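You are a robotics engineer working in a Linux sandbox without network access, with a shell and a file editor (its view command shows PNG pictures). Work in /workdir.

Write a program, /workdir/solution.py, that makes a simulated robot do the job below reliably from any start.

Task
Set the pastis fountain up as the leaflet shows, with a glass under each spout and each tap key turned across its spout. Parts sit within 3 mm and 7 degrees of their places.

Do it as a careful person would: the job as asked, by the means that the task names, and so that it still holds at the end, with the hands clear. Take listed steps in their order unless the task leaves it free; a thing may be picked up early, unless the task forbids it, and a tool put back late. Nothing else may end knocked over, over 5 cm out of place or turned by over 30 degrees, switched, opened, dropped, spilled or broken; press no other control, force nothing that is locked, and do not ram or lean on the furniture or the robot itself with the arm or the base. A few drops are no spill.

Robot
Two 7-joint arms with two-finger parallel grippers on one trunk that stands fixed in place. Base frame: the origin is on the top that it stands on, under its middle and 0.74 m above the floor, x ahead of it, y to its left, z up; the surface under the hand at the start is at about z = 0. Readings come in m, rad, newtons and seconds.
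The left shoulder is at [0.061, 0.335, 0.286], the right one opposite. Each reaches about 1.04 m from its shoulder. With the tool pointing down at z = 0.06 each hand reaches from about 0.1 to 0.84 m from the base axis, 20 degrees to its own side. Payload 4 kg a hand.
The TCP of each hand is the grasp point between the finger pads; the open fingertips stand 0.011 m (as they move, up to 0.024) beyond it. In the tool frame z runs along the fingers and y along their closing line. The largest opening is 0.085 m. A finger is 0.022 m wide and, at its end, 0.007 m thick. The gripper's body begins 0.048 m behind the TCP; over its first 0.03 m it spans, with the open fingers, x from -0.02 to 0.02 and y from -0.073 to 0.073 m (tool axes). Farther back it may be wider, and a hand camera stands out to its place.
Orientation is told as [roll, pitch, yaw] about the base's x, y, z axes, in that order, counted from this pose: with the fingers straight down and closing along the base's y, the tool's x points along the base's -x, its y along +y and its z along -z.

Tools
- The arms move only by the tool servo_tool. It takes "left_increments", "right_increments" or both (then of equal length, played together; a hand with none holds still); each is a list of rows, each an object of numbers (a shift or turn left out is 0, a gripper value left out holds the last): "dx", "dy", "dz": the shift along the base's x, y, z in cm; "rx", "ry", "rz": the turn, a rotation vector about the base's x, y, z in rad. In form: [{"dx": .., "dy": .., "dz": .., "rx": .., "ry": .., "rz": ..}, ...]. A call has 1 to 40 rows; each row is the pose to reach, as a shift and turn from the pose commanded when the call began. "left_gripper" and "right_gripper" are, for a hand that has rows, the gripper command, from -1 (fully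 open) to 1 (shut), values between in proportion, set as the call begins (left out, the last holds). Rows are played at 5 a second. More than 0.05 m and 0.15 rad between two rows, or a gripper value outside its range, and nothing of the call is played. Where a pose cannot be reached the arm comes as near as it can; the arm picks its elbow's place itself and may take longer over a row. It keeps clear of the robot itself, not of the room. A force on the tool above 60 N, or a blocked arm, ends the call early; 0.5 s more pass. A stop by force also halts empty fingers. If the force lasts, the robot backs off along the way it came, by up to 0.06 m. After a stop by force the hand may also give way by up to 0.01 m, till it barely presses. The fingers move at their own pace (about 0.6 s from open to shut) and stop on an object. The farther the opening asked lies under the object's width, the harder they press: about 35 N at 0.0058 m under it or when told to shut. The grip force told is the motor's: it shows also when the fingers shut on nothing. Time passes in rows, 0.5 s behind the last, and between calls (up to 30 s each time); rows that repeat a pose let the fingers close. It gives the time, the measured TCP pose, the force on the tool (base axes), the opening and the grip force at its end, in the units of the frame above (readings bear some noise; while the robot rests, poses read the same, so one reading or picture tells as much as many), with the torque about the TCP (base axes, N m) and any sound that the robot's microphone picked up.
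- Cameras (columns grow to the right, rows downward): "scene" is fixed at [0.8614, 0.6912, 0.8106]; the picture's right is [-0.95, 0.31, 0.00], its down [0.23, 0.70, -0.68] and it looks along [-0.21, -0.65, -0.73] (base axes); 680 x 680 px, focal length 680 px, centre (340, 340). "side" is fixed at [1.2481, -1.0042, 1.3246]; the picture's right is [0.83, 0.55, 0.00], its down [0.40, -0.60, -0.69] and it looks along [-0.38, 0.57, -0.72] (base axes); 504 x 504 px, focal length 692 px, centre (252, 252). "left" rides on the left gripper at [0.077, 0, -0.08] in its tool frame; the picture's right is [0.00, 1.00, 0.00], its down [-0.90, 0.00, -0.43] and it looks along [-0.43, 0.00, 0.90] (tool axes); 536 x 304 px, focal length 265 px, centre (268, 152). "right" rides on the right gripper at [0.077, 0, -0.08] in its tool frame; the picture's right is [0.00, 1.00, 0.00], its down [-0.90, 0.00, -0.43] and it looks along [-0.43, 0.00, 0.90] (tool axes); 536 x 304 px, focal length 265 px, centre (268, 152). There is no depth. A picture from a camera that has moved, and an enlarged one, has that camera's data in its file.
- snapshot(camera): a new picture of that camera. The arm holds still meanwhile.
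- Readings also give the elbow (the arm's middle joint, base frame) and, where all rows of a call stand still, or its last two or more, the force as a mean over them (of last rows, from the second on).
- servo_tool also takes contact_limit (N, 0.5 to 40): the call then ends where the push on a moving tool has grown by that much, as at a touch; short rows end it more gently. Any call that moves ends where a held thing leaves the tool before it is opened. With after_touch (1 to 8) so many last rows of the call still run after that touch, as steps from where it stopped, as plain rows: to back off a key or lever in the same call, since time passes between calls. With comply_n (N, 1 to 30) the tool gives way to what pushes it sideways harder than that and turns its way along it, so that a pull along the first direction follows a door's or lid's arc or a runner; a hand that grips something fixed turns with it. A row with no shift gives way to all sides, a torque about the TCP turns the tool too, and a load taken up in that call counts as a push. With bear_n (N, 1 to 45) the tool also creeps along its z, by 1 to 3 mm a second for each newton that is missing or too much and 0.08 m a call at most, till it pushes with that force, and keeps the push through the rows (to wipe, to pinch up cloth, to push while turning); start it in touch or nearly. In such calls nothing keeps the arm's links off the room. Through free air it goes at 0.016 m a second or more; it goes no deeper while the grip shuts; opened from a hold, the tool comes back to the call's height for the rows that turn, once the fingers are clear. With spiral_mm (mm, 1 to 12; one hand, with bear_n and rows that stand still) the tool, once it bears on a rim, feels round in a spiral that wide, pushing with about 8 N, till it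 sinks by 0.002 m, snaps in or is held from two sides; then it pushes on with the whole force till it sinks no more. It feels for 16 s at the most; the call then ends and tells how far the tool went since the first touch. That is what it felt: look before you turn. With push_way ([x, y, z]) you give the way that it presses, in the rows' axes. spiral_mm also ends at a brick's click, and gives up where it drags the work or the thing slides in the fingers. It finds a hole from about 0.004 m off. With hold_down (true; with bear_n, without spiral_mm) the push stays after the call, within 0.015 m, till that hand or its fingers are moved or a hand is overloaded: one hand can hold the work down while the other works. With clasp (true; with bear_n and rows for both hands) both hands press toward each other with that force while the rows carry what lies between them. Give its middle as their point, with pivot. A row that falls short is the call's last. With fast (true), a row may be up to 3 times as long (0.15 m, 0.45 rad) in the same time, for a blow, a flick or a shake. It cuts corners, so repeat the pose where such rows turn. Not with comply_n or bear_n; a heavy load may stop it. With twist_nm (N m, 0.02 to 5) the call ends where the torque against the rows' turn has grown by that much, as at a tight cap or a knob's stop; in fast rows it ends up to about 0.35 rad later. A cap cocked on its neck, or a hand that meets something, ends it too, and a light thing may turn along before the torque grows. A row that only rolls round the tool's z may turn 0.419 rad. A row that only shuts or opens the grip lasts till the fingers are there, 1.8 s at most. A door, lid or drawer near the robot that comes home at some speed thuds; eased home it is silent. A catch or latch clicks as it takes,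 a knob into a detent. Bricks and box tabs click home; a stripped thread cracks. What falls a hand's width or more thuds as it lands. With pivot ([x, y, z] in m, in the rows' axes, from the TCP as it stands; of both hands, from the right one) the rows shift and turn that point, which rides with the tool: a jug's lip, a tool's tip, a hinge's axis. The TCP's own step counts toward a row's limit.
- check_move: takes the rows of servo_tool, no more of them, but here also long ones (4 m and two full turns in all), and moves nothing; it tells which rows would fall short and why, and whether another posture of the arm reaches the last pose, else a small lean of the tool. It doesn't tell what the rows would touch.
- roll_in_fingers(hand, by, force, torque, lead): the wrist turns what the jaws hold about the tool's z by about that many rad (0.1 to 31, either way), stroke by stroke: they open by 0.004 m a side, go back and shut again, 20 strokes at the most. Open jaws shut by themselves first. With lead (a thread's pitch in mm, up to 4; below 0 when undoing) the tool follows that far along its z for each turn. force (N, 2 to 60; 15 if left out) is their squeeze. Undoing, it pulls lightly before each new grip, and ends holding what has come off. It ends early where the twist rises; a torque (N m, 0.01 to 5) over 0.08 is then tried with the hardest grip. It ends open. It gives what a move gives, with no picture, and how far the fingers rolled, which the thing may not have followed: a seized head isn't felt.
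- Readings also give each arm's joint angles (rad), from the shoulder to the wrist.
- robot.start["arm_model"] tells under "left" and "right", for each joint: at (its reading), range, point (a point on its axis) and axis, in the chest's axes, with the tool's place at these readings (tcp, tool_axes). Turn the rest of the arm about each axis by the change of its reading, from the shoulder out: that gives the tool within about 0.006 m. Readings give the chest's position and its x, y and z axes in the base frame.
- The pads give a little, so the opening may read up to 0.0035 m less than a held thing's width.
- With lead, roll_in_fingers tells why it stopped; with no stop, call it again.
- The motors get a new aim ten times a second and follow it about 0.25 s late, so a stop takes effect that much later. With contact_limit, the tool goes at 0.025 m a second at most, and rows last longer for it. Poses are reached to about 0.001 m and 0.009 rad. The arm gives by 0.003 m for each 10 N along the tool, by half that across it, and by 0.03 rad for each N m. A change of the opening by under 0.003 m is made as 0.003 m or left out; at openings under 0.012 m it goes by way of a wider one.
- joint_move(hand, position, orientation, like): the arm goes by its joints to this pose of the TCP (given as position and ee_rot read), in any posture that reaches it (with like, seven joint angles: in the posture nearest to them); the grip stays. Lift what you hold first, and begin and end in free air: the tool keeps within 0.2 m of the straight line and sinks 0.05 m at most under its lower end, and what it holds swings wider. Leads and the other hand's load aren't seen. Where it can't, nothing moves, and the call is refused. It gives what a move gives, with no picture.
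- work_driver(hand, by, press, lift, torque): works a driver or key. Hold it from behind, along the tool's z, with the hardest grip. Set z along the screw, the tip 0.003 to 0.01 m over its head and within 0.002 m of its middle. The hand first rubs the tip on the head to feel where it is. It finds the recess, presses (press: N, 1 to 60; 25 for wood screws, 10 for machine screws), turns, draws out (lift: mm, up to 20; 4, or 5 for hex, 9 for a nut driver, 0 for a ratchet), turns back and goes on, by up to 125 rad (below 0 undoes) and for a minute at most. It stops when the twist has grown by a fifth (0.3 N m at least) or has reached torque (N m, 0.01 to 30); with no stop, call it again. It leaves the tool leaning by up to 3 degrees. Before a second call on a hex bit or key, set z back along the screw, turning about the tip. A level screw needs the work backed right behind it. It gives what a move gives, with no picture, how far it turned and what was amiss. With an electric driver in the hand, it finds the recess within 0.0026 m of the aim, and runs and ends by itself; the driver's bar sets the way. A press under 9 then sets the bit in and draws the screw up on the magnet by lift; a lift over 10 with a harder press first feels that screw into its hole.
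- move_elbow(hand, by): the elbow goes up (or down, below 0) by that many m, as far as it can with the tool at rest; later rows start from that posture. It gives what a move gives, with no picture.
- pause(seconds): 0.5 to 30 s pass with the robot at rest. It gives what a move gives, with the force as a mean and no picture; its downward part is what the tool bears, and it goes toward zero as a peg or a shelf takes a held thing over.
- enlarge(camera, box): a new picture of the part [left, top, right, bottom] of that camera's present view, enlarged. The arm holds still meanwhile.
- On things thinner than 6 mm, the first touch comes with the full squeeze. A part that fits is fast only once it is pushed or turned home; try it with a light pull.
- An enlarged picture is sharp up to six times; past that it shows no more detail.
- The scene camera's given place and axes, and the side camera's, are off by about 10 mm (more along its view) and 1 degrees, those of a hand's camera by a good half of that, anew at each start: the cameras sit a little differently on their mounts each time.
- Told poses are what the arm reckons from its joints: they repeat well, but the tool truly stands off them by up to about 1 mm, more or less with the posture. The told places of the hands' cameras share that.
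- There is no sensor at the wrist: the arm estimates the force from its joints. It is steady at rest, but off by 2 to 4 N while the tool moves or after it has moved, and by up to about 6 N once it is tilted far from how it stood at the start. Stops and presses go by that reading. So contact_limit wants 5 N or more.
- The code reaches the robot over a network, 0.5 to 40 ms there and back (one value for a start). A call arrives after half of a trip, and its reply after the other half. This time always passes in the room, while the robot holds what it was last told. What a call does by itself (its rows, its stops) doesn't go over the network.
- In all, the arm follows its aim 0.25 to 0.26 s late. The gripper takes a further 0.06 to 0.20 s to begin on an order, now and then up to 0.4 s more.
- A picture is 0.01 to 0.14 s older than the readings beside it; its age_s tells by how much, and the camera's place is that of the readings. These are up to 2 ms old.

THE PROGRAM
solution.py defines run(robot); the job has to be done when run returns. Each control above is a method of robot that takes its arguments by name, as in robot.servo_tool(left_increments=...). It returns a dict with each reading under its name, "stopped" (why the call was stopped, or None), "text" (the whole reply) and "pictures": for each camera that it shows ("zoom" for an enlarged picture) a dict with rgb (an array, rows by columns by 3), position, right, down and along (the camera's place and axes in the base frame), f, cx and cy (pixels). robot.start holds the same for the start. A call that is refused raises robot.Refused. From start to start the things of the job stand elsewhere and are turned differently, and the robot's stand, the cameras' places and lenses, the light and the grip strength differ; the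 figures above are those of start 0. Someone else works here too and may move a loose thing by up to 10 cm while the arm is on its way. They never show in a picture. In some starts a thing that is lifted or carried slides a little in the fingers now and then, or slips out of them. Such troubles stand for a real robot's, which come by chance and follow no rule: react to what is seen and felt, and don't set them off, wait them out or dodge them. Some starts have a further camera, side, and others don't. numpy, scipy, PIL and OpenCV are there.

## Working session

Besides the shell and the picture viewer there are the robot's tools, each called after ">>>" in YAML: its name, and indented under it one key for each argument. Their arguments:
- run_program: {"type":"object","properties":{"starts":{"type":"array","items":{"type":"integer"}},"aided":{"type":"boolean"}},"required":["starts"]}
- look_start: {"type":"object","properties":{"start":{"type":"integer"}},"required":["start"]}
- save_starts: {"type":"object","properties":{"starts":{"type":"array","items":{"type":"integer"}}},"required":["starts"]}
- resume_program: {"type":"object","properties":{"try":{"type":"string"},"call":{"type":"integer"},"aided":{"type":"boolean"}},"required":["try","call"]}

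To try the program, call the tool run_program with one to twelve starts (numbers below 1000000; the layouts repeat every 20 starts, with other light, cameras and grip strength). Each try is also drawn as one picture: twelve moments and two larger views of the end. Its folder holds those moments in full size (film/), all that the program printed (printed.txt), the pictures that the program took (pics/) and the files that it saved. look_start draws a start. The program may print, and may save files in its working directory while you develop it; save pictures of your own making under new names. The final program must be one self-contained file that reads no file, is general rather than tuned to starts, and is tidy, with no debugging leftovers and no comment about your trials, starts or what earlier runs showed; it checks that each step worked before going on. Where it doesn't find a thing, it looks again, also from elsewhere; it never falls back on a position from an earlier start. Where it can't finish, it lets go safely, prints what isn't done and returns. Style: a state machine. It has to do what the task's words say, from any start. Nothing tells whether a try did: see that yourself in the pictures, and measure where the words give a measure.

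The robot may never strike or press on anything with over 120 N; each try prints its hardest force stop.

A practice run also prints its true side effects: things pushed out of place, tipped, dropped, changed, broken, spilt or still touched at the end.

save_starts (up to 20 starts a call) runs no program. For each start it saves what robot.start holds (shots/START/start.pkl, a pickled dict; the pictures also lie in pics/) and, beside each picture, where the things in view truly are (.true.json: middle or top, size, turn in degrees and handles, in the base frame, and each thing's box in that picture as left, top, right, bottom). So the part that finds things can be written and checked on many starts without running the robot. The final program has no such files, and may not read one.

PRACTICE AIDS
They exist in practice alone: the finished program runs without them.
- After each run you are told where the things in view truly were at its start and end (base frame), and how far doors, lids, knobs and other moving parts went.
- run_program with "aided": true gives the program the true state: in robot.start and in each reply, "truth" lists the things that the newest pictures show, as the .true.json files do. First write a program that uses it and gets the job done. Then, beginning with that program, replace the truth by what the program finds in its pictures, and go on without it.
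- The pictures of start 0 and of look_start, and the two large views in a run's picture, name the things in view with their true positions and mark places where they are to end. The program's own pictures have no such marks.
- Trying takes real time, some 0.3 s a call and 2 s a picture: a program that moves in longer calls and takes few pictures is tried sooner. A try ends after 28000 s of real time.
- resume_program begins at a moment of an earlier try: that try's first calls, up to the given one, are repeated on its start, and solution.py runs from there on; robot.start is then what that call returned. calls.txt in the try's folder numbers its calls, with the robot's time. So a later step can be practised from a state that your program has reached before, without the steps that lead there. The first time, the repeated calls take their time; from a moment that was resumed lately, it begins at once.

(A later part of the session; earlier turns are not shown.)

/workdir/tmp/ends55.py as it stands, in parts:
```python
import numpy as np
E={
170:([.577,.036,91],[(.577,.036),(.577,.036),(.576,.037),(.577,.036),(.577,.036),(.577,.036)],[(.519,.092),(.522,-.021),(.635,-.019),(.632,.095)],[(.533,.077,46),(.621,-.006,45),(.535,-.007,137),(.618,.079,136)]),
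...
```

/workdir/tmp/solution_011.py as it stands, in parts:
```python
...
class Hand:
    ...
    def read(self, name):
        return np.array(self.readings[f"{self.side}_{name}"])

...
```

View /workdir/runs/055_start178/film.png

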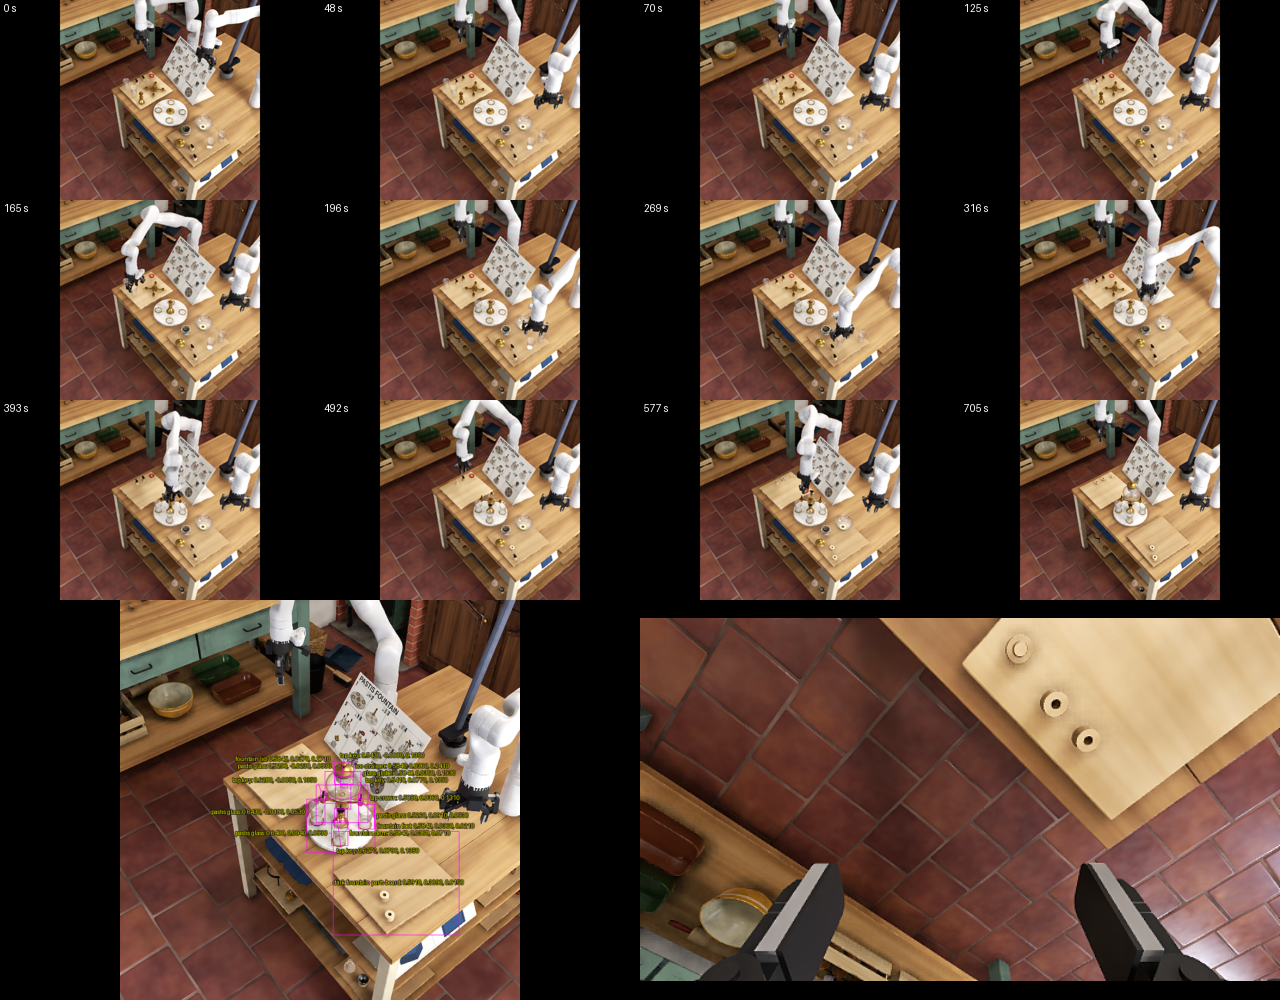

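>>> run_program:
  starts: [180,181,182,183,184,185,186,187,188,189]

```text
start 180: the program ran to its end; ended at 705 s after 439 calls; force stops 0; side effects: none; picture: runs/056_start180/film.png
truly, at the start (base frame, m): fountain foot middle [0.583, 0.046, 0.021], turned 81.0 degrees; fountain stem middle [0.698, -0.144, 0.063], turned 90.0 degrees; pastis glass middle [0.506, 0.435, 0.049], turned 86.0 degrees; pastis glass middle [0.698, -0.322, 0.049], turned 90.0 degrees; pastis glass middle [0.698, -0.232, 0.049], turned 90.0 degrees; pastis glass middle [0.596, 0.429, 0.049], turned 86.0 degrees; tap crown middle [0.555, -0.182, 0.035], turned 90.0 degrees; tap key middle [0.716, 0.425, 0.033], turned 86.0 degrees; tap key middle [0.615, -0.317, 0.033], turned 90.0 degrees; tap key middle [0.555, -0.317, 0.033], turned 90.0 degrees; tap key middle [0.682, 0.368, 0.033], turned 86.0 degrees; red seal middle [0.485, -0.307, 0.025], turned 90.0 degrees; glass globe middle [0.522, 0.299, 0.067], turned 86.0 degrees; ice strainer middle [0.631, 0.256, 0.033], turned 86.0 degrees; fountain lid middle [0.712, 0.294, 0.03], turned 86.0 degrees; pale fountain parts board middle [0.595, -0.232, 0.015], turned 90.0 degrees
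truly, at the end (base frame, m): fountain foot middle [0.583, 0.046, 0.021], turned 81.0 degrees; fountain stem middle [0.584, 0.046, 0.071], turned 81.0 degrees; pastis glass middle [0.536, 0.11, 0.053], turned 83.0 degrees; pastis glass middle [0.519, -0.002, 0.053], turned 90.0 degrees; pastis glass middle [0.63, -0.018, 0.053], turned 91.0 degrees; pastis glass middle [0.648, 0.093, 0.053], turned 109.0 degrees; tap crown middle [0.583, 0.046, 0.131], turned 81.0 degrees; tap key middle [0.548, 0.094, 0.135], turned 36.0 degrees; tap key middle [0.619, -0.002, 0.135], turned 37.0 degrees; tap key middle [0.535, 0.011, 0.135], turned 126.0 degrees; tap key middle [0.631, 0.082, 0.135], turned 126.0 degrees; red seal middle [0.583, 0.046, 0.136], turned 86.0 degrees; glass globe middle [0.583, 0.046, 0.193], turned 85.0 degrees; ice strainer middle [0.583, 0.045, 0.241], turned 86.0 degrees; fountain lid middle [0.583, 0.046, 0.271], turned 85.0 degrees; dark fountain parts board middle [0.605, 0.338, 0.015], turned 86.0 degrees
descend: the glass is not where it was
line_up: the globe slid in the fingers
line_up: the globe slid in the fingers
The fountain is set up.

start 181: the program ran to its end; ended at 690 s after 423 calls; force stops 0; side effects: none; picture: runs/056_start181/film.png
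truly, at the start (base frame, m): fountain foot middle [0.583, 0.038, 0.021], turned 92.0 degrees; fountain stem middle [0.697, -0.154, 0.063], turned 88.0 degrees; pastis glass middle [0.507, 0.422, 0.049], turned 84.0 degrees; pastis glass middle [0.691, -0.332, 0.049], turned 88.0 degrees; pastis glass middle [0.694, -0.242, 0.049], turned 88.0 degrees; pastis glass middle [0.597, 0.413, 0.049], turned 84.0 degrees; tap crown middle [0.553, -0.188, 0.035], turned 88.0 degrees; tap key middle [0.717, 0.405, 0.033], turned 84.0 degrees; tap key middle [0.608, -0.325, 0.033], turned 88.0 degrees; tap key middle [0.548, -0.322, 0.033], turned 88.0 degrees; tap key middle [0.681, 0.349, 0.033], turned 84.0 degrees; red seal middle [0.479, -0.31, 0.025], turned 88.0 degrees; glass globe middle [0.518, 0.285, 0.067], turned 84.0 degrees; ice strainer middle [0.626, 0.239, 0.033], turned 84.0 degrees; fountain lid middle [0.708, 0.274, 0.03], turned 84.0 degrees; pale fountain parts board middle [0.591, -0.239, 0.015], turned 88.0 degrees
truly, at the end (base frame, m): fountain foot middle [0.583, 0.038, 0.021], turned 92.0 degrees; fountain stem middle [0.583, 0.038, 0.071], turned 92.0 degrees; pastis glass middle [0.526, 0.093, 0.053], turned 83.0 degrees; pastis glass middle [0.529, -0.02, 0.053], turned 88.0 degrees; pastis glass middle [0.642, -0.017, 0.053], turned 88.0 degrees; pastis glass middle [0.639, 0.096, 0.053], turned 107.0 degrees; tap crown middle [0.583, 0.038, 0.131], turned 92.0 degrees; tap key middle [0.54, 0.079, 0.135], turned 47.0 degrees; tap key middle [0.627, -0.003, 0.135], turned 47.0 degrees; tap key middle [0.542, -0.005, 0.135], turned 136.0 degrees; tap key middle [0.625, 0.081, 0.135], turned 136.0 degrees; red seal middle [0.583, 0.038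, 0.136], turned 88.0 degrees; glass globe middle [0.583, 0.038, 0.193], turned 84.0 degrees; ice strainer middle [0.584, 0.038, 0.241], turned 84.0 degrees; fountain lid middle [0.584, 0.038, 0.271], turned 84.0 degrees; dark fountain parts board middle [0.602, 0.322, 0.015], turned 84.0 degrees
line_up: the glass slid in the fingers
The fountain is set up.

start 182: the program ran to its end; ended at 650 s after 408 calls; force stops 0; side effects: none; picture: runs/056_start182/film.png
truly, at the start (base frame, m): fountain foot middle [0.575, 0.05, 0.021], turned 90.0 degrees; fountain stem middle [0.693, -0.154, 0.063], turned 89.0 degrees; pastis glass middle [0.449, 0.428, 0.049], turned 87.0 degrees; pastis glass middle [0.691, -0.332, 0.049], turned 89.0 degrees; pastis glass middle [0.692, -0.242, 0.049], turned 89.0 degrees; pastis glass middle [0.539, 0.423, 0.049], turned 87.0 degrees; tap crown middle [0.55, -0.19, 0.035], turned 89.0 degrees; tap key middle [0.659, 0.422, 0.033], turned 87.0 degrees; tap key middle [0.608, -0.326, 0.033], turned 89.0 degrees; tap key middle [0.548, -0.325, 0.033], turned 89.0 degrees; tap key middle [0.626, 0.363, 0.033], turned 87.0 degrees; red seal middle [0.478, -0.314, 0.025], turned 89.0 degrees; glass globe middle [0.467, 0.292, 0.067], turned 87.0 degrees; ice strainer middle [0.577, 0.251, 0.033], turned 87.0 degrees; fountain lid middle [0.657, 0.291, 0.03], turned 87.0 degrees; pale fountain parts board middle [0.589, -0.241, 0.015], turned 89.0 degrees
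truly, at the end (base frame, m): fountain foot middle [0.575, 0.05, 0.021], turned 90.0 degrees; fountain stem middle [0.575, 0.05, 0.071], turned 90.0 degrees; pastis glass middle [0.518, 0.107, 0.053], turned 87.0 degrees; pastis glass middle [0.518, -0.007, 0.053], turned 90.0 degrees; pastis glass middle [0.632, -0.007, 0.053], turned 89.0 degrees; pastis glass middle [0.632, 0.106, 0.053], turned 109.0 degrees; tap crown middle [0.575, 0.05, 0.131], turned 90.0 degrees; tap key middle [0.533, 0.093, 0.135], turned 45.0 degrees; tap key middle [0.617, 0.008, 0.135], turned 45.0 degrees; tap key middle [0.533, 0.007, 0.135], turned 133.0 degrees; tap key middle [0.618, 0.092, 0.135], turned 135.0 degrees; red seal middle [0.575, 0.05, 0.136], turned 89.0 degrees; glass globe middle [0.575, 0.05, 0.193], turned 87.0 degrees; ice strainer middle [0.575, 0.05, 0.241], turned 87.0 degrees; fountain lid middle [0.574, 0.049, 0.271], turned 87.0 degrees; dark fountain parts board middle [0.549, 0.333, 0.015], turned 87.0 degrees
The fountain is set up.

start 183: the program ran to its end; ended at 618 s after 397 calls; force stops 0; side effects: none; picture: runs/056_start183/film.png
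truly, at the start (base frame, m): fountain foot middle [0.577, 0.043, 0.021], turned 86.0 degrees; fountain stem middle [0.69, -0.145, 0.063], turned 90.0 degrees; pastis glass middle [0.444, 0.436, 0.049], turned 90.0 degrees; pastis glass middle [0.69, -0.323, 0.049], turned 90.0 degrees; pastis glass middle [0.69, -0.233, 0.049], turned 90.0 degrees; pastis glass middle [0.534, 0.436, 0.049], turned 90.0 degrees; tap crown middle [0.547, -0.183, 0.035], turned 90.0 degrees; tap key middle [0.654, 0.44, 0.033], turned 90.0 degrees; tap key middle [0.607, -0.318, 0.033], turned 90.0 degrees; tap key middle [0.547, -0.318, 0.033], turned 90.0 degrees; tap key middle [0.624, 0.381, 0.033], turned 90.0 degrees; red seal middle [0.477, -0.308, 0.025], turned 90.0 degrees; glass globe middle [0.469, 0.301, 0.067], turned 90.0 degrees; ice strainer middle [0.58, 0.266, 0.033], turned 90.0 degrees; fountain lid middle [0.659, 0.309, 0.03], turned 90.0 degrees; fountain leaflet middle [0.294, -0.144, 0.133], turned 98.0 degrees
truly, at the end (base frame, m): fountain foot middle [0.577, 0.043, 0.021], turned 86.0 degrees; fountain stem middle [0.577, 0.043, 0.071], turned 86.0 degrees; pastis glass middle [0.524, 0.104, 0.053], turned 89.0 degrees; pastis glass middle [0.516, -0.009, 0.053], turned 90.0 degrees; pastis glass middle [0.629, -0.017, 0.053], turned 90.0 degrees; pastis glass middle [0.637, 0.095, 0.053], turned 113.0 degrees; tap crown middle [0.577, 0.043, 0.131], turned 86.0 degrees; tap key middle [0.538, 0.089, 0.135], turned 40.0 degrees; tap key middle [0.616, -0.002, 0.135], turned 41.0 degrees; tap key middle [0.532, 0.004, 0.135], turned 130.0 degrees; tap key middle [0.622, 0.083, 0.135], turned 130.0 degrees; red seal middle [0.576, 0.044, 0.136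], turned 90.0 degrees; glass globe middle [0.577, 0.043, 0.193], turned 90.0 degrees; ice strainer middle [0.578, 0.043, 0.241], turned 90.0 degrees; fountain lid middle [0.578, 0.043, 0.271], turned 90.0 degrees; dark fountain parts board middle [0.549, 0.346, 0.015], turned 90.0 degrees
The fountain is set up.

start 184: the program ran to its end; ended at 870 s after 487 calls; force stops 0; side effects: none; picture: runs/056_start184/film.png
truly, at the start (base frame, m): fountain foot middle [0.609, 0.053, 0.021], turned 92.0 degrees; fountain stem middle [0.687, -0.153, 0.063], turned 93.0 degrees; pastis glass middle [0.449, 0.414, 0.049], turned 96.0 degrees; pastis glass middle [0.696, -0.331, 0.049], turned 93.0 degrees; pastis glass middle [0.692, -0.241, 0.049], turned 93.0 degrees; pastis glass middle [0.539, 0.424, 0.049], turned 96.0 degrees; tap crown middle [0.546, -0.198, 0.035], turned 93.0 degrees; tap key middle [0.658, 0.441, 0.033], turned 96.0 degrees; tap key middle [0.613, -0.33, 0.033], turned 93.0 degrees; tap key middle [0.553, -0.333, 0.033], turned 93.0 degrees; tap key middle [0.634, 0.379, 0.033], turned 96.0 degrees; red seal middle [0.483, -0.327, 0.025], turned 93.0 degrees; glass globe middle [0.489, 0.283, 0.067], turned 96.0 degrees; ice strainer middle [0.604, 0.26, 0.033], turned 96.0 degrees; fountain lid middle [0.677, 0.312, 0.03], turned 96.0 degrees; fountain leaflet middle [0.299, -0.123, 0.133], turned 94.0 degrees
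truly, at the end (base frame, m): fountain foot middle [0.609, 0.053, 0.021], turned 92.0 degrees; fountain stem middle [0.609, 0.053, 0.071], turned 91.0 degrees; pastis glass middle [0.551, 0.108, 0.053], turned 96.0 degrees; pastis glass middle [0.555, -0.005, 0.053], turned 93.0 degrees; pastis glass middle [0.667, -0.002, 0.053], turned 94.0 degrees; pastis glass middle [0.663, 0.111, 0.053], turned 96.0 degrees; tap crown middle [0.609, 0.053, 0.131], turned 92.0 degrees; tap key middle [0.565, 0.094, 0.135], turned 47.0 degrees; tap key middle [0.654, 0.012, 0.135], turned 48.0 degrees; tap key middle [0.569, 0.009, 0.135], turned 136.0 degrees; tap key middle [0.649, 0.098, 0.135], turned 138.0 degrees; red seal middle [0.61, 0.054, 0.136], turned 93.0 degrees; glass globe middle [0.609, 0.053, 0.193], turned 96.0 degrees; ice strainer middle [0.61, 0.053, 0.241], turned 96.0 degrees; fountain lid middle [0.609, 0.053, 0.271], turned 96.0 degrees; dark fountain parts board middle [0.563, 0.336, 0.015], turned 96.0 degrees
grasp: the stem has left the fingers
carry: the tap key has left the fingers
The fountain is set up.

start 185: the program ran to its end; ended at 671 s after 402 calls; force stops 0; side effects: none; picture: runs/056_start185/film.png
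truly, at the start (base frame, m): fountain foot middle [0.572, 0.052, 0.021], turned 97.0 degrees; fountain stem middle [0.69, -0.145, 0.063], turned 89.0 degrees; pastis glass middle [0.479, 0.442, 0.049], turned 91.0 degrees; pastis glass middle [0.687, -0.323, 0.049], turned 89.0 degrees; pastis glass middle [0.689, -0.233, 0.049], turned 89.0 degrees; pastis glass middle [0.569, 0.443, 0.049], turned 91.0 degrees; tap crown middle [0.547, -0.181, 0.035], turned 89.0 degrees; tap key middle [0.689, 0.449, 0.033], turned 91.0 degrees; tap key middle [0.604, -0.317, 0.033], turned 89.0 degrees; tap key middle [0.544, -0.316, 0.033], turned 89.0 degrees; tap key middle [0.659, 0.389, 0.033], turned 91.0 degrees; red seal middle [0.475, -0.305, 0.025], turned 89.0 degrees; glass globe middle [0.505, 0.307, 0.067], turned 91.0 degrees; ice strainer middle [0.618, 0.273, 0.033], turned 91.0 degrees; fountain lid middle [0.695, 0.318, 0.03], turned 91.0 degrees; fountain leaflet middle [0.31, -0.11, 0.133], turned 94.0 degrees
truly, at the end (base frame, m): fountain foot middle [0.572, 0.052, 0.021], turned 97.0 degrees; fountain stem middle [0.572, 0.052, 0.071], turned 98.0 degrees; pastis glass middle [0.509, 0.101, 0.053], turned 90.0 degrees; pastis glass middle [0.523, -0.011, 0.053], turned 90.0 degrees; pastis glass middle [0.636, 0.005, 0.053], turned 89.0 degrees; pastis glass middle [0.621, 0.116, 0.053], turned 113.0 degrees; tap crown middle [0.572, 0.052, 0.131], turned 98.0 degrees; tap key middle [0.524, 0.088, 0.135], turned 53.0 degrees; tap key middle [0.62, 0.016, 0.135], turned 53.0 degrees; tap key middle [0.536, 0.004, 0.135], turned 143.0 degrees; tap key middle [0.608, 0.1, 0.135], turned 142.0 degrees; red seal middle [0.572, 0.052, 0.136], turned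 90.0 degrees; glass globe middle [0.572, 0.052, 0.193], turned 90.0 degrees; ice strainer middle [0.572, 0.052, 0.241], turned 91.0 degrees; fountain lid middle [0.572, 0.052, 0.271], turned 91.0 degrees; dark fountain parts board middle [0.585, 0.353, 0.015], turned 91.0 degrees
descend: the glass is not where it was
The fountain is set up.

start 186: the program ran to its end; ended at 618 s after 397 calls; force stops 0; side effects: none; picture: runs/056_start186/film.png
truly, at the start (base frame, m): fountain foot middle [0.554, 0.041, 0.021], turned 91.0 degrees; fountain stem middle [0.691, -0.137, 0.063], turned 91.0 degrees; pastis glass middle [0.472, 0.424, 0.049], turned 86.0 degrees; pastis glass middle [0.694, -0.315, 0.049], turned 91.0 degrees; pastis glass middle [0.692, -0.225, 0.049], turned 91.0 degrees; pastis glass middle [0.562, 0.418, 0.049], turned 86.0 degrees; tap crown middle [0.549, -0.177, 0.035], turned 91.0 degrees; tap key middle [0.682, 0.415, 0.033], turned 86.0 degrees; tap key middle [0.611, -0.311, 0.033], turned 91.0 degrees; tap key middle [0.551, -0.312, 0.033], turned 91.0 degrees; tap key middle [0.648, 0.357, 0.033], turned 86.0 degrees; red seal middle [0.48, -0.303, 0.025], turned 91.0 degrees; glass globe middle [0.488, 0.287, 0.067], turned 86.0 degrees; ice strainer middle [0.598, 0.245, 0.033], turned 86.0 degrees; fountain lid middle [0.678, 0.284, 0.03], turned 86.0 degrees; fountain leaflet middle [0.303, -0.16, 0.133], turned 92.0 degrees
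truly, at the end (base frame, m): fountain foot middle [0.554, 0.041, 0.021], turned 91.0 degrees; fountain stem middle [0.554, 0.04, 0.071], turned 90.0 degrees; pastis glass middle [0.497, 0.097, 0.053], turned 86.0 degrees; pastis glass middle [0.499, -0.016, 0.053], turned 91.0 degrees; pastis glass middle [0.611, -0.015, 0.053], turned 92.0 degrees; pastis glass middle [0.61, 0.098, 0.053], turned 111.0 degrees; tap crown middle [0.555, 0.04, 0.131], turned 90.0 degrees; tap key middle [0.512, 0.083, 0.135], turned 45.0 degrees; tap key middle [0.597, -0.002, 0.135], turned 45.0 degrees; tap key middle [0.513, -0.002, 0.135], turned 135.0 degrees; tap key middle [0.597, 0.083, 0.135], turned 135.0 degrees; red seal middle [0.554, 0.041, 0.136], turned 91.0 degrees; glass globe middle [0.554, 0.041, 0.193], turned 86.0 degrees; ice strainer middle [0.554, 0.04, 0.241], turned 86.0 degrees; fountain lid middle [0.554, 0.041, 0.271], turned 86.0 degrees; dark fountain parts board middle [0.571, 0.327, 0.015], turned 86.0 degrees
The fountain is set up.

start 187: the program ran to its end; ended at 670 s after 422 calls; force stops 0; side effects: none; picture: runs/056_start187/film.png
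truly, at the start (base frame, m): fountain foot middle [0.566, 0.044, 0.021], turned 84.0 degrees; fountain stem middle [0.689, -0.162, 0.063], turned 91.0 degrees; pastis glass middle [0.445, 0.433, 0.049], turned 84.0 degrees; pastis glass middle [0.691, -0.34, 0.049], turned 91.0 degrees; pastis glass middle [0.69, -0.25, 0.049], turned 91.0 degrees; pastis glass middle [0.534, 0.423, 0.049], turned 84.0 degrees; tap crown middle [0.546, -0.201, 0.035], turned 91.0 degrees; tap key middle [0.654, 0.415, 0.033], turned 84.0 degrees; tap key middle [0.608, -0.336, 0.033], turned 91.0 degrees; tap key middle [0.548, -0.336, 0.033], turned 91.0 degrees; tap key middle [0.618, 0.358, 0.033], turned 84.0 degrees; red seal middle [0.478, -0.327, 0.025], turned 91.0 degrees; glass globe middle [0.455, 0.296, 0.067], turned 84.0 degrees; ice strainer middle [0.562, 0.249, 0.033], turned 84.0 degrees; fountain lid middle [0.645, 0.284, 0.03], turned 84.0 degrees; pale fountain parts board middle [0.587, -0.251, 0.015], turned 91.0 degrees
truly, at the end (base frame, m): fountain foot middle [0.566, 0.044, 0.021], turned 84.0 degrees; fountain stem middle [0.566, 0.044, 0.071], turned 84.0 degrees; pastis glass middle [0.517, 0.106, 0.053], turned 84.0 degrees; pastis glass middle [0.504, -0.007, 0.053], turned 91.0 degrees; pastis glass middle [0.617, -0.018, 0.053], turned 96.0 degrees; pastis glass middle [0.629, 0.093, 0.053], turned 107.0 degrees; tap crown middle [0.566, 0.044, 0.131], turned 84.0 degrees; tap key middle [0.529, 0.091, 0.135], turned 39.0 degrees; tap key middle [0.603, -0.002, 0.135], turned 38.0 degrees; tap key middle [0.519, 0.007, 0.135], turned 129.0 degrees; tap key middle [0.613, 0.082, 0.135], turned 129.0 degrees; red seal middle [0.566, 0.044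, 0.136], turned 90.0 degrees; glass globe middle [0.567, 0.043, 0.193], turned 84.0 degrees; ice strainer middle [0.566, 0.043, 0.241], turned 83.0 degrees; fountain lid middle [0.566, 0.044, 0.271], turned 84.0 degrees; dark fountain parts board middle [0.539, 0.332, 0.015], turned 84.0 degrees
insert: the stem has left the fingers
The fountain is set up.

start 188: the program ran to its end; ended at 627 s after 398 calls; force stops 0; side effects: none; picture: runs/056_start188/film.png
truly, at the start (base frame, m): fountain foot middle [0.606, 0.047, 0.021], turned 80.0 degrees; fountain stem middle [0.697, -0.151, 0.063], turned 89.0 degrees; pastis glass middle [0.486, 0.438, 0.049], turned 91.0 degrees; pastis glass middle [0.694, -0.329, 0.049], turned 89.0 degrees; pastis glass middle [0.695, -0.239, 0.049], turned 89.0 degrees; pastis glass middle [0.576, 0.44, 0.049], turned 91.0 degrees; tap crown middle [0.553, -0.186, 0.035], turned 89.0 degrees; tap key middle [0.696, 0.448, 0.033], turned 91.0 degrees; tap key middle [0.611, -0.322, 0.033], turned 89.0 degrees; tap key middle [0.551, -0.321, 0.033], turned 89.0 degrees; tap key middle [0.667, 0.387, 0.033], turned 91.0 degrees; red seal middle [0.481, -0.31, 0.025], turned 89.0 degrees; glass globe middle [0.514, 0.303, 0.067], turned 91.0 degrees; ice strainer middle [0.627, 0.271, 0.033], turned 91.0 degrees; fountain lid middle [0.704, 0.317, 0.03], turned 91.0 degrees; fountain leaflet middle [0.287, -0.134, 0.133], turned 80.0 degrees
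truly, at the end (base frame, m): fountain foot middle [0.606, 0.047, 0.021], turned 80.0 degrees; fountain stem middle [0.606, 0.047, 0.071], turned 80.0 degrees; pastis glass middle [0.56, 0.113, 0.053], turned 91.0 degrees; pastis glass middle [0.54, 0.002, 0.053], turned 89.0 degrees; pastis glass middle [0.652, -0.018, 0.053], turned 89.0 degrees; pastis glass middle [0.672, 0.094, 0.053], turned 113.0 degrees; tap crown middle [0.606, 0.048, 0.131], turned 80.0 degrees; tap key middle [0.571, 0.097, 0.135], turned 37.0 degrees; tap key middle [0.641, -0.001, 0.135], turned 35.0 degrees; tap key middle [0.557, 0.013, 0.135], turned 125.0 degrees; tap key middle [0.655, 0.082, 0.135], turned 125.0 degrees; red seal middle [0.606, 0.048, 0.136], turned 89.0 degrees; glass globe middle [0.606, 0.048, 0.193], turned 91.0 degrees; ice strainer middle [0.606, 0.047, 0.241], turned 91.0 degrees; fountain lid middle [0.606, 0.047, 0.271], turned 91.0 degrees; dark fountain parts board middle [0.593, 0.35, 0.015], turned 91.0 degrees
The fountain is set up.

start 189: the program ran to its end; ended at 618 s after 395 calls; force stops 0; side effects: none; picture: runs/056_start189/film.png
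truly, at the start (base frame, m): fountain foot middle [0.568, 0.049, 0.021], turned 87.0 degrees; fountain stem middle [0.687, -0.133, 0.063], turned 95.0 degrees; pastis glass middle [0.502, 0.431, 0.049], turned 87.0 degrees; pastis glass middle [0.702, -0.311, 0.049], turned 95.0 degrees; pastis glass middle [0.695, -0.221, 0.049], turned 95.0 degrees; pastis glass middle [0.592, 0.427, 0.049], turned 87.0 degrees; tap crown middle [0.548, -0.183, 0.035], turned 95.0 degrees; tap key middle [0.712, 0.426, 0.033], turned 87.0 degrees; tap key middle [0.619, -0.312, 0.033], turned 95.0 degrees; tap key middle [0.559, -0.317, 0.033], turned 95.0 degrees; tap key middle [0.679, 0.367, 0.033], turned 87.0 degrees; red seal middle [0.488, -0.313, 0.025], turned 95.0 degrees; glass globe middle [0.52, 0.295, 0.067], turned 87.0 degrees; ice strainer middle [0.63, 0.255, 0.033], turned 87.0 degrees; fountain lid middle [0.71, 0.295, 0.03], turned 87.0 degrees; fountain leaflet middle [0.295, -0.163, 0.133], turned 96.0 degrees
truly, at the end (base frame, m): fountain foot middle [0.568, 0.049, 0.021], turned 87.0 degrees; fountain stem middle [0.568, 0.048, 0.071], turned 87.0 degrees; pastis glass middle [0.514, 0.108, 0.053], turned 87.0 degrees; pastis glass middle [0.509, -0.005, 0.053], turned 95.0 degrees; pastis glass middle [0.622, -0.01, 0.053], turned 95.0 degrees; pastis glass middle [0.628, 0.102, 0.053], turned 111.0 degrees; tap crown middle [0.568, 0.049, 0.131], turned 87.0 degrees; tap key middle [0.528, 0.093, 0.135], turned 42.0 degrees; tap key middle [0.609, 0.004, 0.135], turned 42.0 degrees; tap key middle [0.524, 0.009, 0.135], turned 132.0 degrees; tap key middle [0.613, 0.088, 0.135], turned 132.0 degrees; red seal middle [0.569, 0.049, 0.136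], turned 95.0 degrees; glass globe middle [0.569, 0.048, 0.193], turned 87.0 degrees; ice strainer middle [0.569, 0.048, 0.241], turned 87.0 degrees; fountain lid middle [0.569, 0.049, 0.271], turned 87.0 degrees; dark fountain parts board middle [0.602, 0.336, 0.015], turned 87.0 degrees
The fountain is set up.
```

```bash
cd /workdir && python3 - <<'E'
import re
s=open('tmp/ends55.py').read()
new='''E={
180:([.583,.046,81],[(.584,.046),(.583,.046),(.583,.046),(.583,.046),(.583,.045),(.583,.046)],[(.536,.11),(.519,-.002),(.63,-.018),(.648,.093)],[(.548,.094,36),(.619,-.002,37),(.535,.011,126),(.631,.082,126)]),
181:([.583,.038,92],[(.583,.038),(.583,.038),(.583,.038),(.583,.038),(.584,.038),(.584,.038)],[(.526,.093),(.529,-.02),(.642,-.017),(.639,.096)],[(.54,.079,47),(.627,-.003,47),(.542,-.005,136),(.625,.081,136)]),
182:([.575,.05,90],[(.575,.05)]*5+[(.574,.049)],[(.518,.107),(.518,-.007),(.632,-.007),(.632,.106)],[(.533,.093,45),(.617,.008,45),(.533,.007,133),(.618,.092,135)]),
183:([.577,.043,86],[(.577,.043),(.577,.043),(.576,.044),(.577,.043),(.578,.043),(.578,.043)],[(.524,.104),(.516,-.009),(.629,-.017),(.637,.095)],[(.538,.089,40),(.616,-.002,41),(.532,.004,130),(.622,.083,130)]),
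184:([.609,.053,92],[(.609,.053),(.609,.053),(.61,.054),(.609,.053),(.61,.053),(.609,.053)],[(.551,.108),(.555,-.005),(.667,-.002),(.663,.111)],[(.565,.094,47),(.654,.012,48),(.569,.009,136),(.649,.098,138)]),
185:([.572,.052,97],[(.572,.052)]*6,[(.509,.101),(.523,-.011),(.636,.005),(.621,.116)],[(.524,.088,53),(.62,.016,53),(.536,.004,143),(.608,.1,142)]),
186:([.554,.041,91],[(.554,.04),(.555,.04),(.554,.041),(.554,.041),(.554,.04),(.554,.041)],[(.497,.097),(.499,-.016),(.611,-.015),(.61,.098)],[(.512,.083,45),(.597,-.002,45),(.513,-.002,135),(.597,.083,135)]),
187:([.566,.044,84],[(.566,.044),(.566,.044),(.566,.044),(.567,.043),(.566,.043),(.566,.044)],[(.517,.106),(.504,-.007),(.617,-.018),(.629,.093)],[(.529,.091,39),(.603,-.002,38),(.519,.007,129),(.613,.082,129)]),
188:([.606,.047,80],[(.606,.047),(.606,.048),(.606,.048),(.606,.048),(.606,.047),(.606,.047)],[(.56,.113),(.54,.002),(.652,-.018),(.672,.094)],[(.571,.097,37),(.641,-.001,35),(.557,.013,125),(.655,.082,125)]),
189:([.568,.049,87],[(.568,.048),(.568,.049),(.569,.049),(.569,.048),(.569,.048),(.569,.049)],[(.514,.108),(.509,-.005),(.622,-.01),(.628,.102)],[(.528,.093,42),(.609,.004,42),(.524,.009,132),(.613,.088,132)]),
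}
'''
exec("import numpy as np\n"+new+s[s.index("for s,"):])
E
cmp solution.py tmp/final_v5.py && cmp solution.py runs/056_start189/solution.py && echo "solution = tested file"; grep -nE "open\(|truth|self\.(note|seen|surveyed)\(|pickle|imwrite|np\.save" solution.py
```

```text
180 column 1.0 glass 1.2 key 0.9 mm, key off square 1 deg
181 column 1.0 glass 1.6 key 1.4 mm, key off square 1 deg
182 column 1.4 glass 0.7 key 0.7 mm, key off square 2 deg
183 column 1.4 glass 0.8 key 0.8 mm, key off square 1 deg
184 column 1.4 glass 0.8 key 1.4 mm, key off square 1 deg
185 column 0.0 glass 2.4 key 1.2 mm, key off square 1 deg
186 column 1.4 glass 0.8 key 1.8 mm, key off square 1 deg
187 column 1.4 glass 1.6 key 1.0 mm, key off square 1 deg
188 column 1.0 glass 1.2 key 1.3 mm, key off square 2 deg
189 column 1.4 glass 0.8 key 1.2 mm, key off square 0 deg
solution = tested file
```

View /workdir/runs/056_start184/film.png

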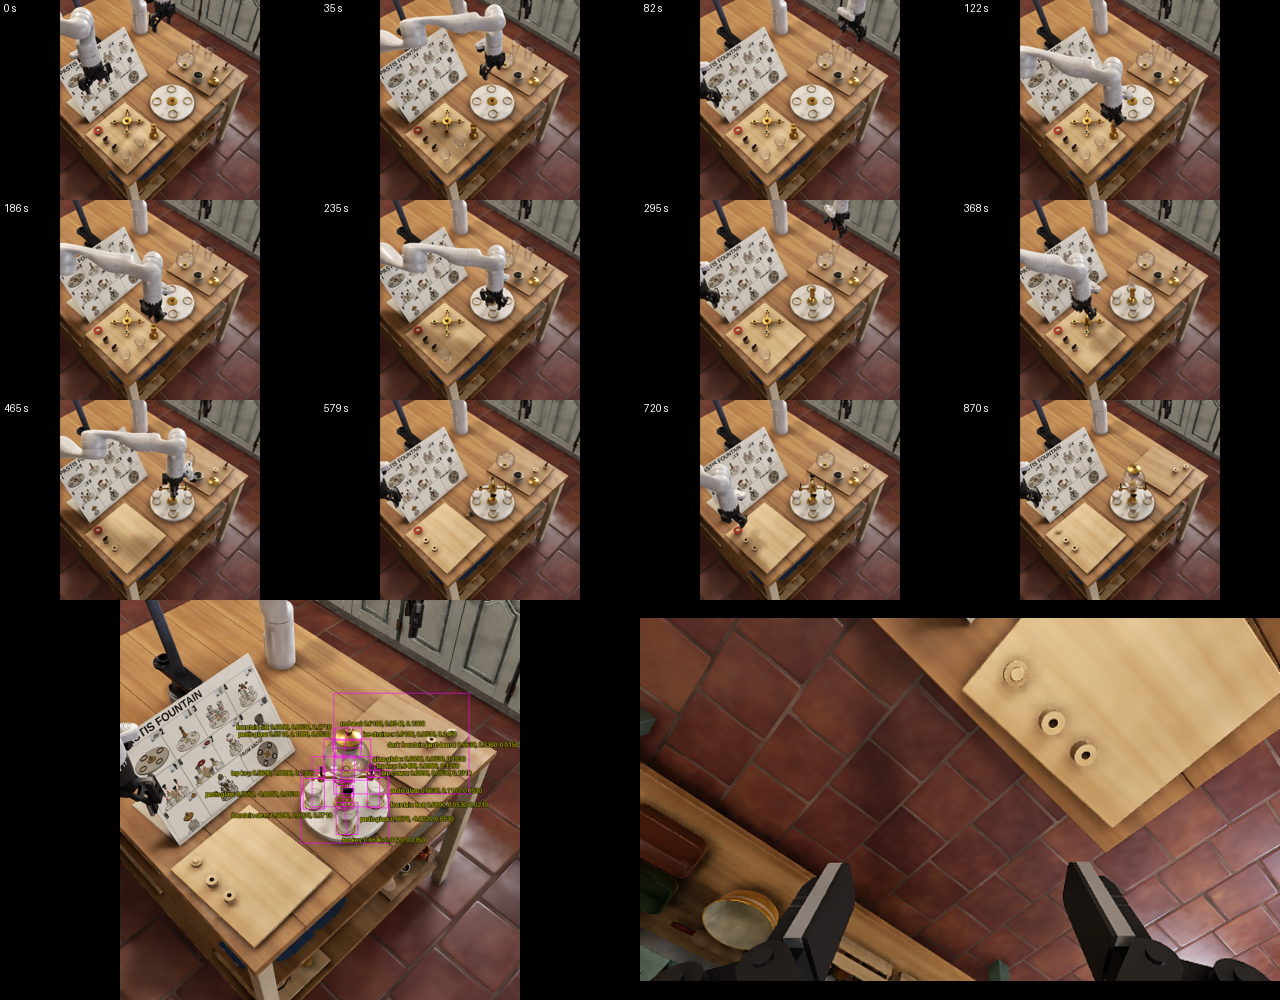

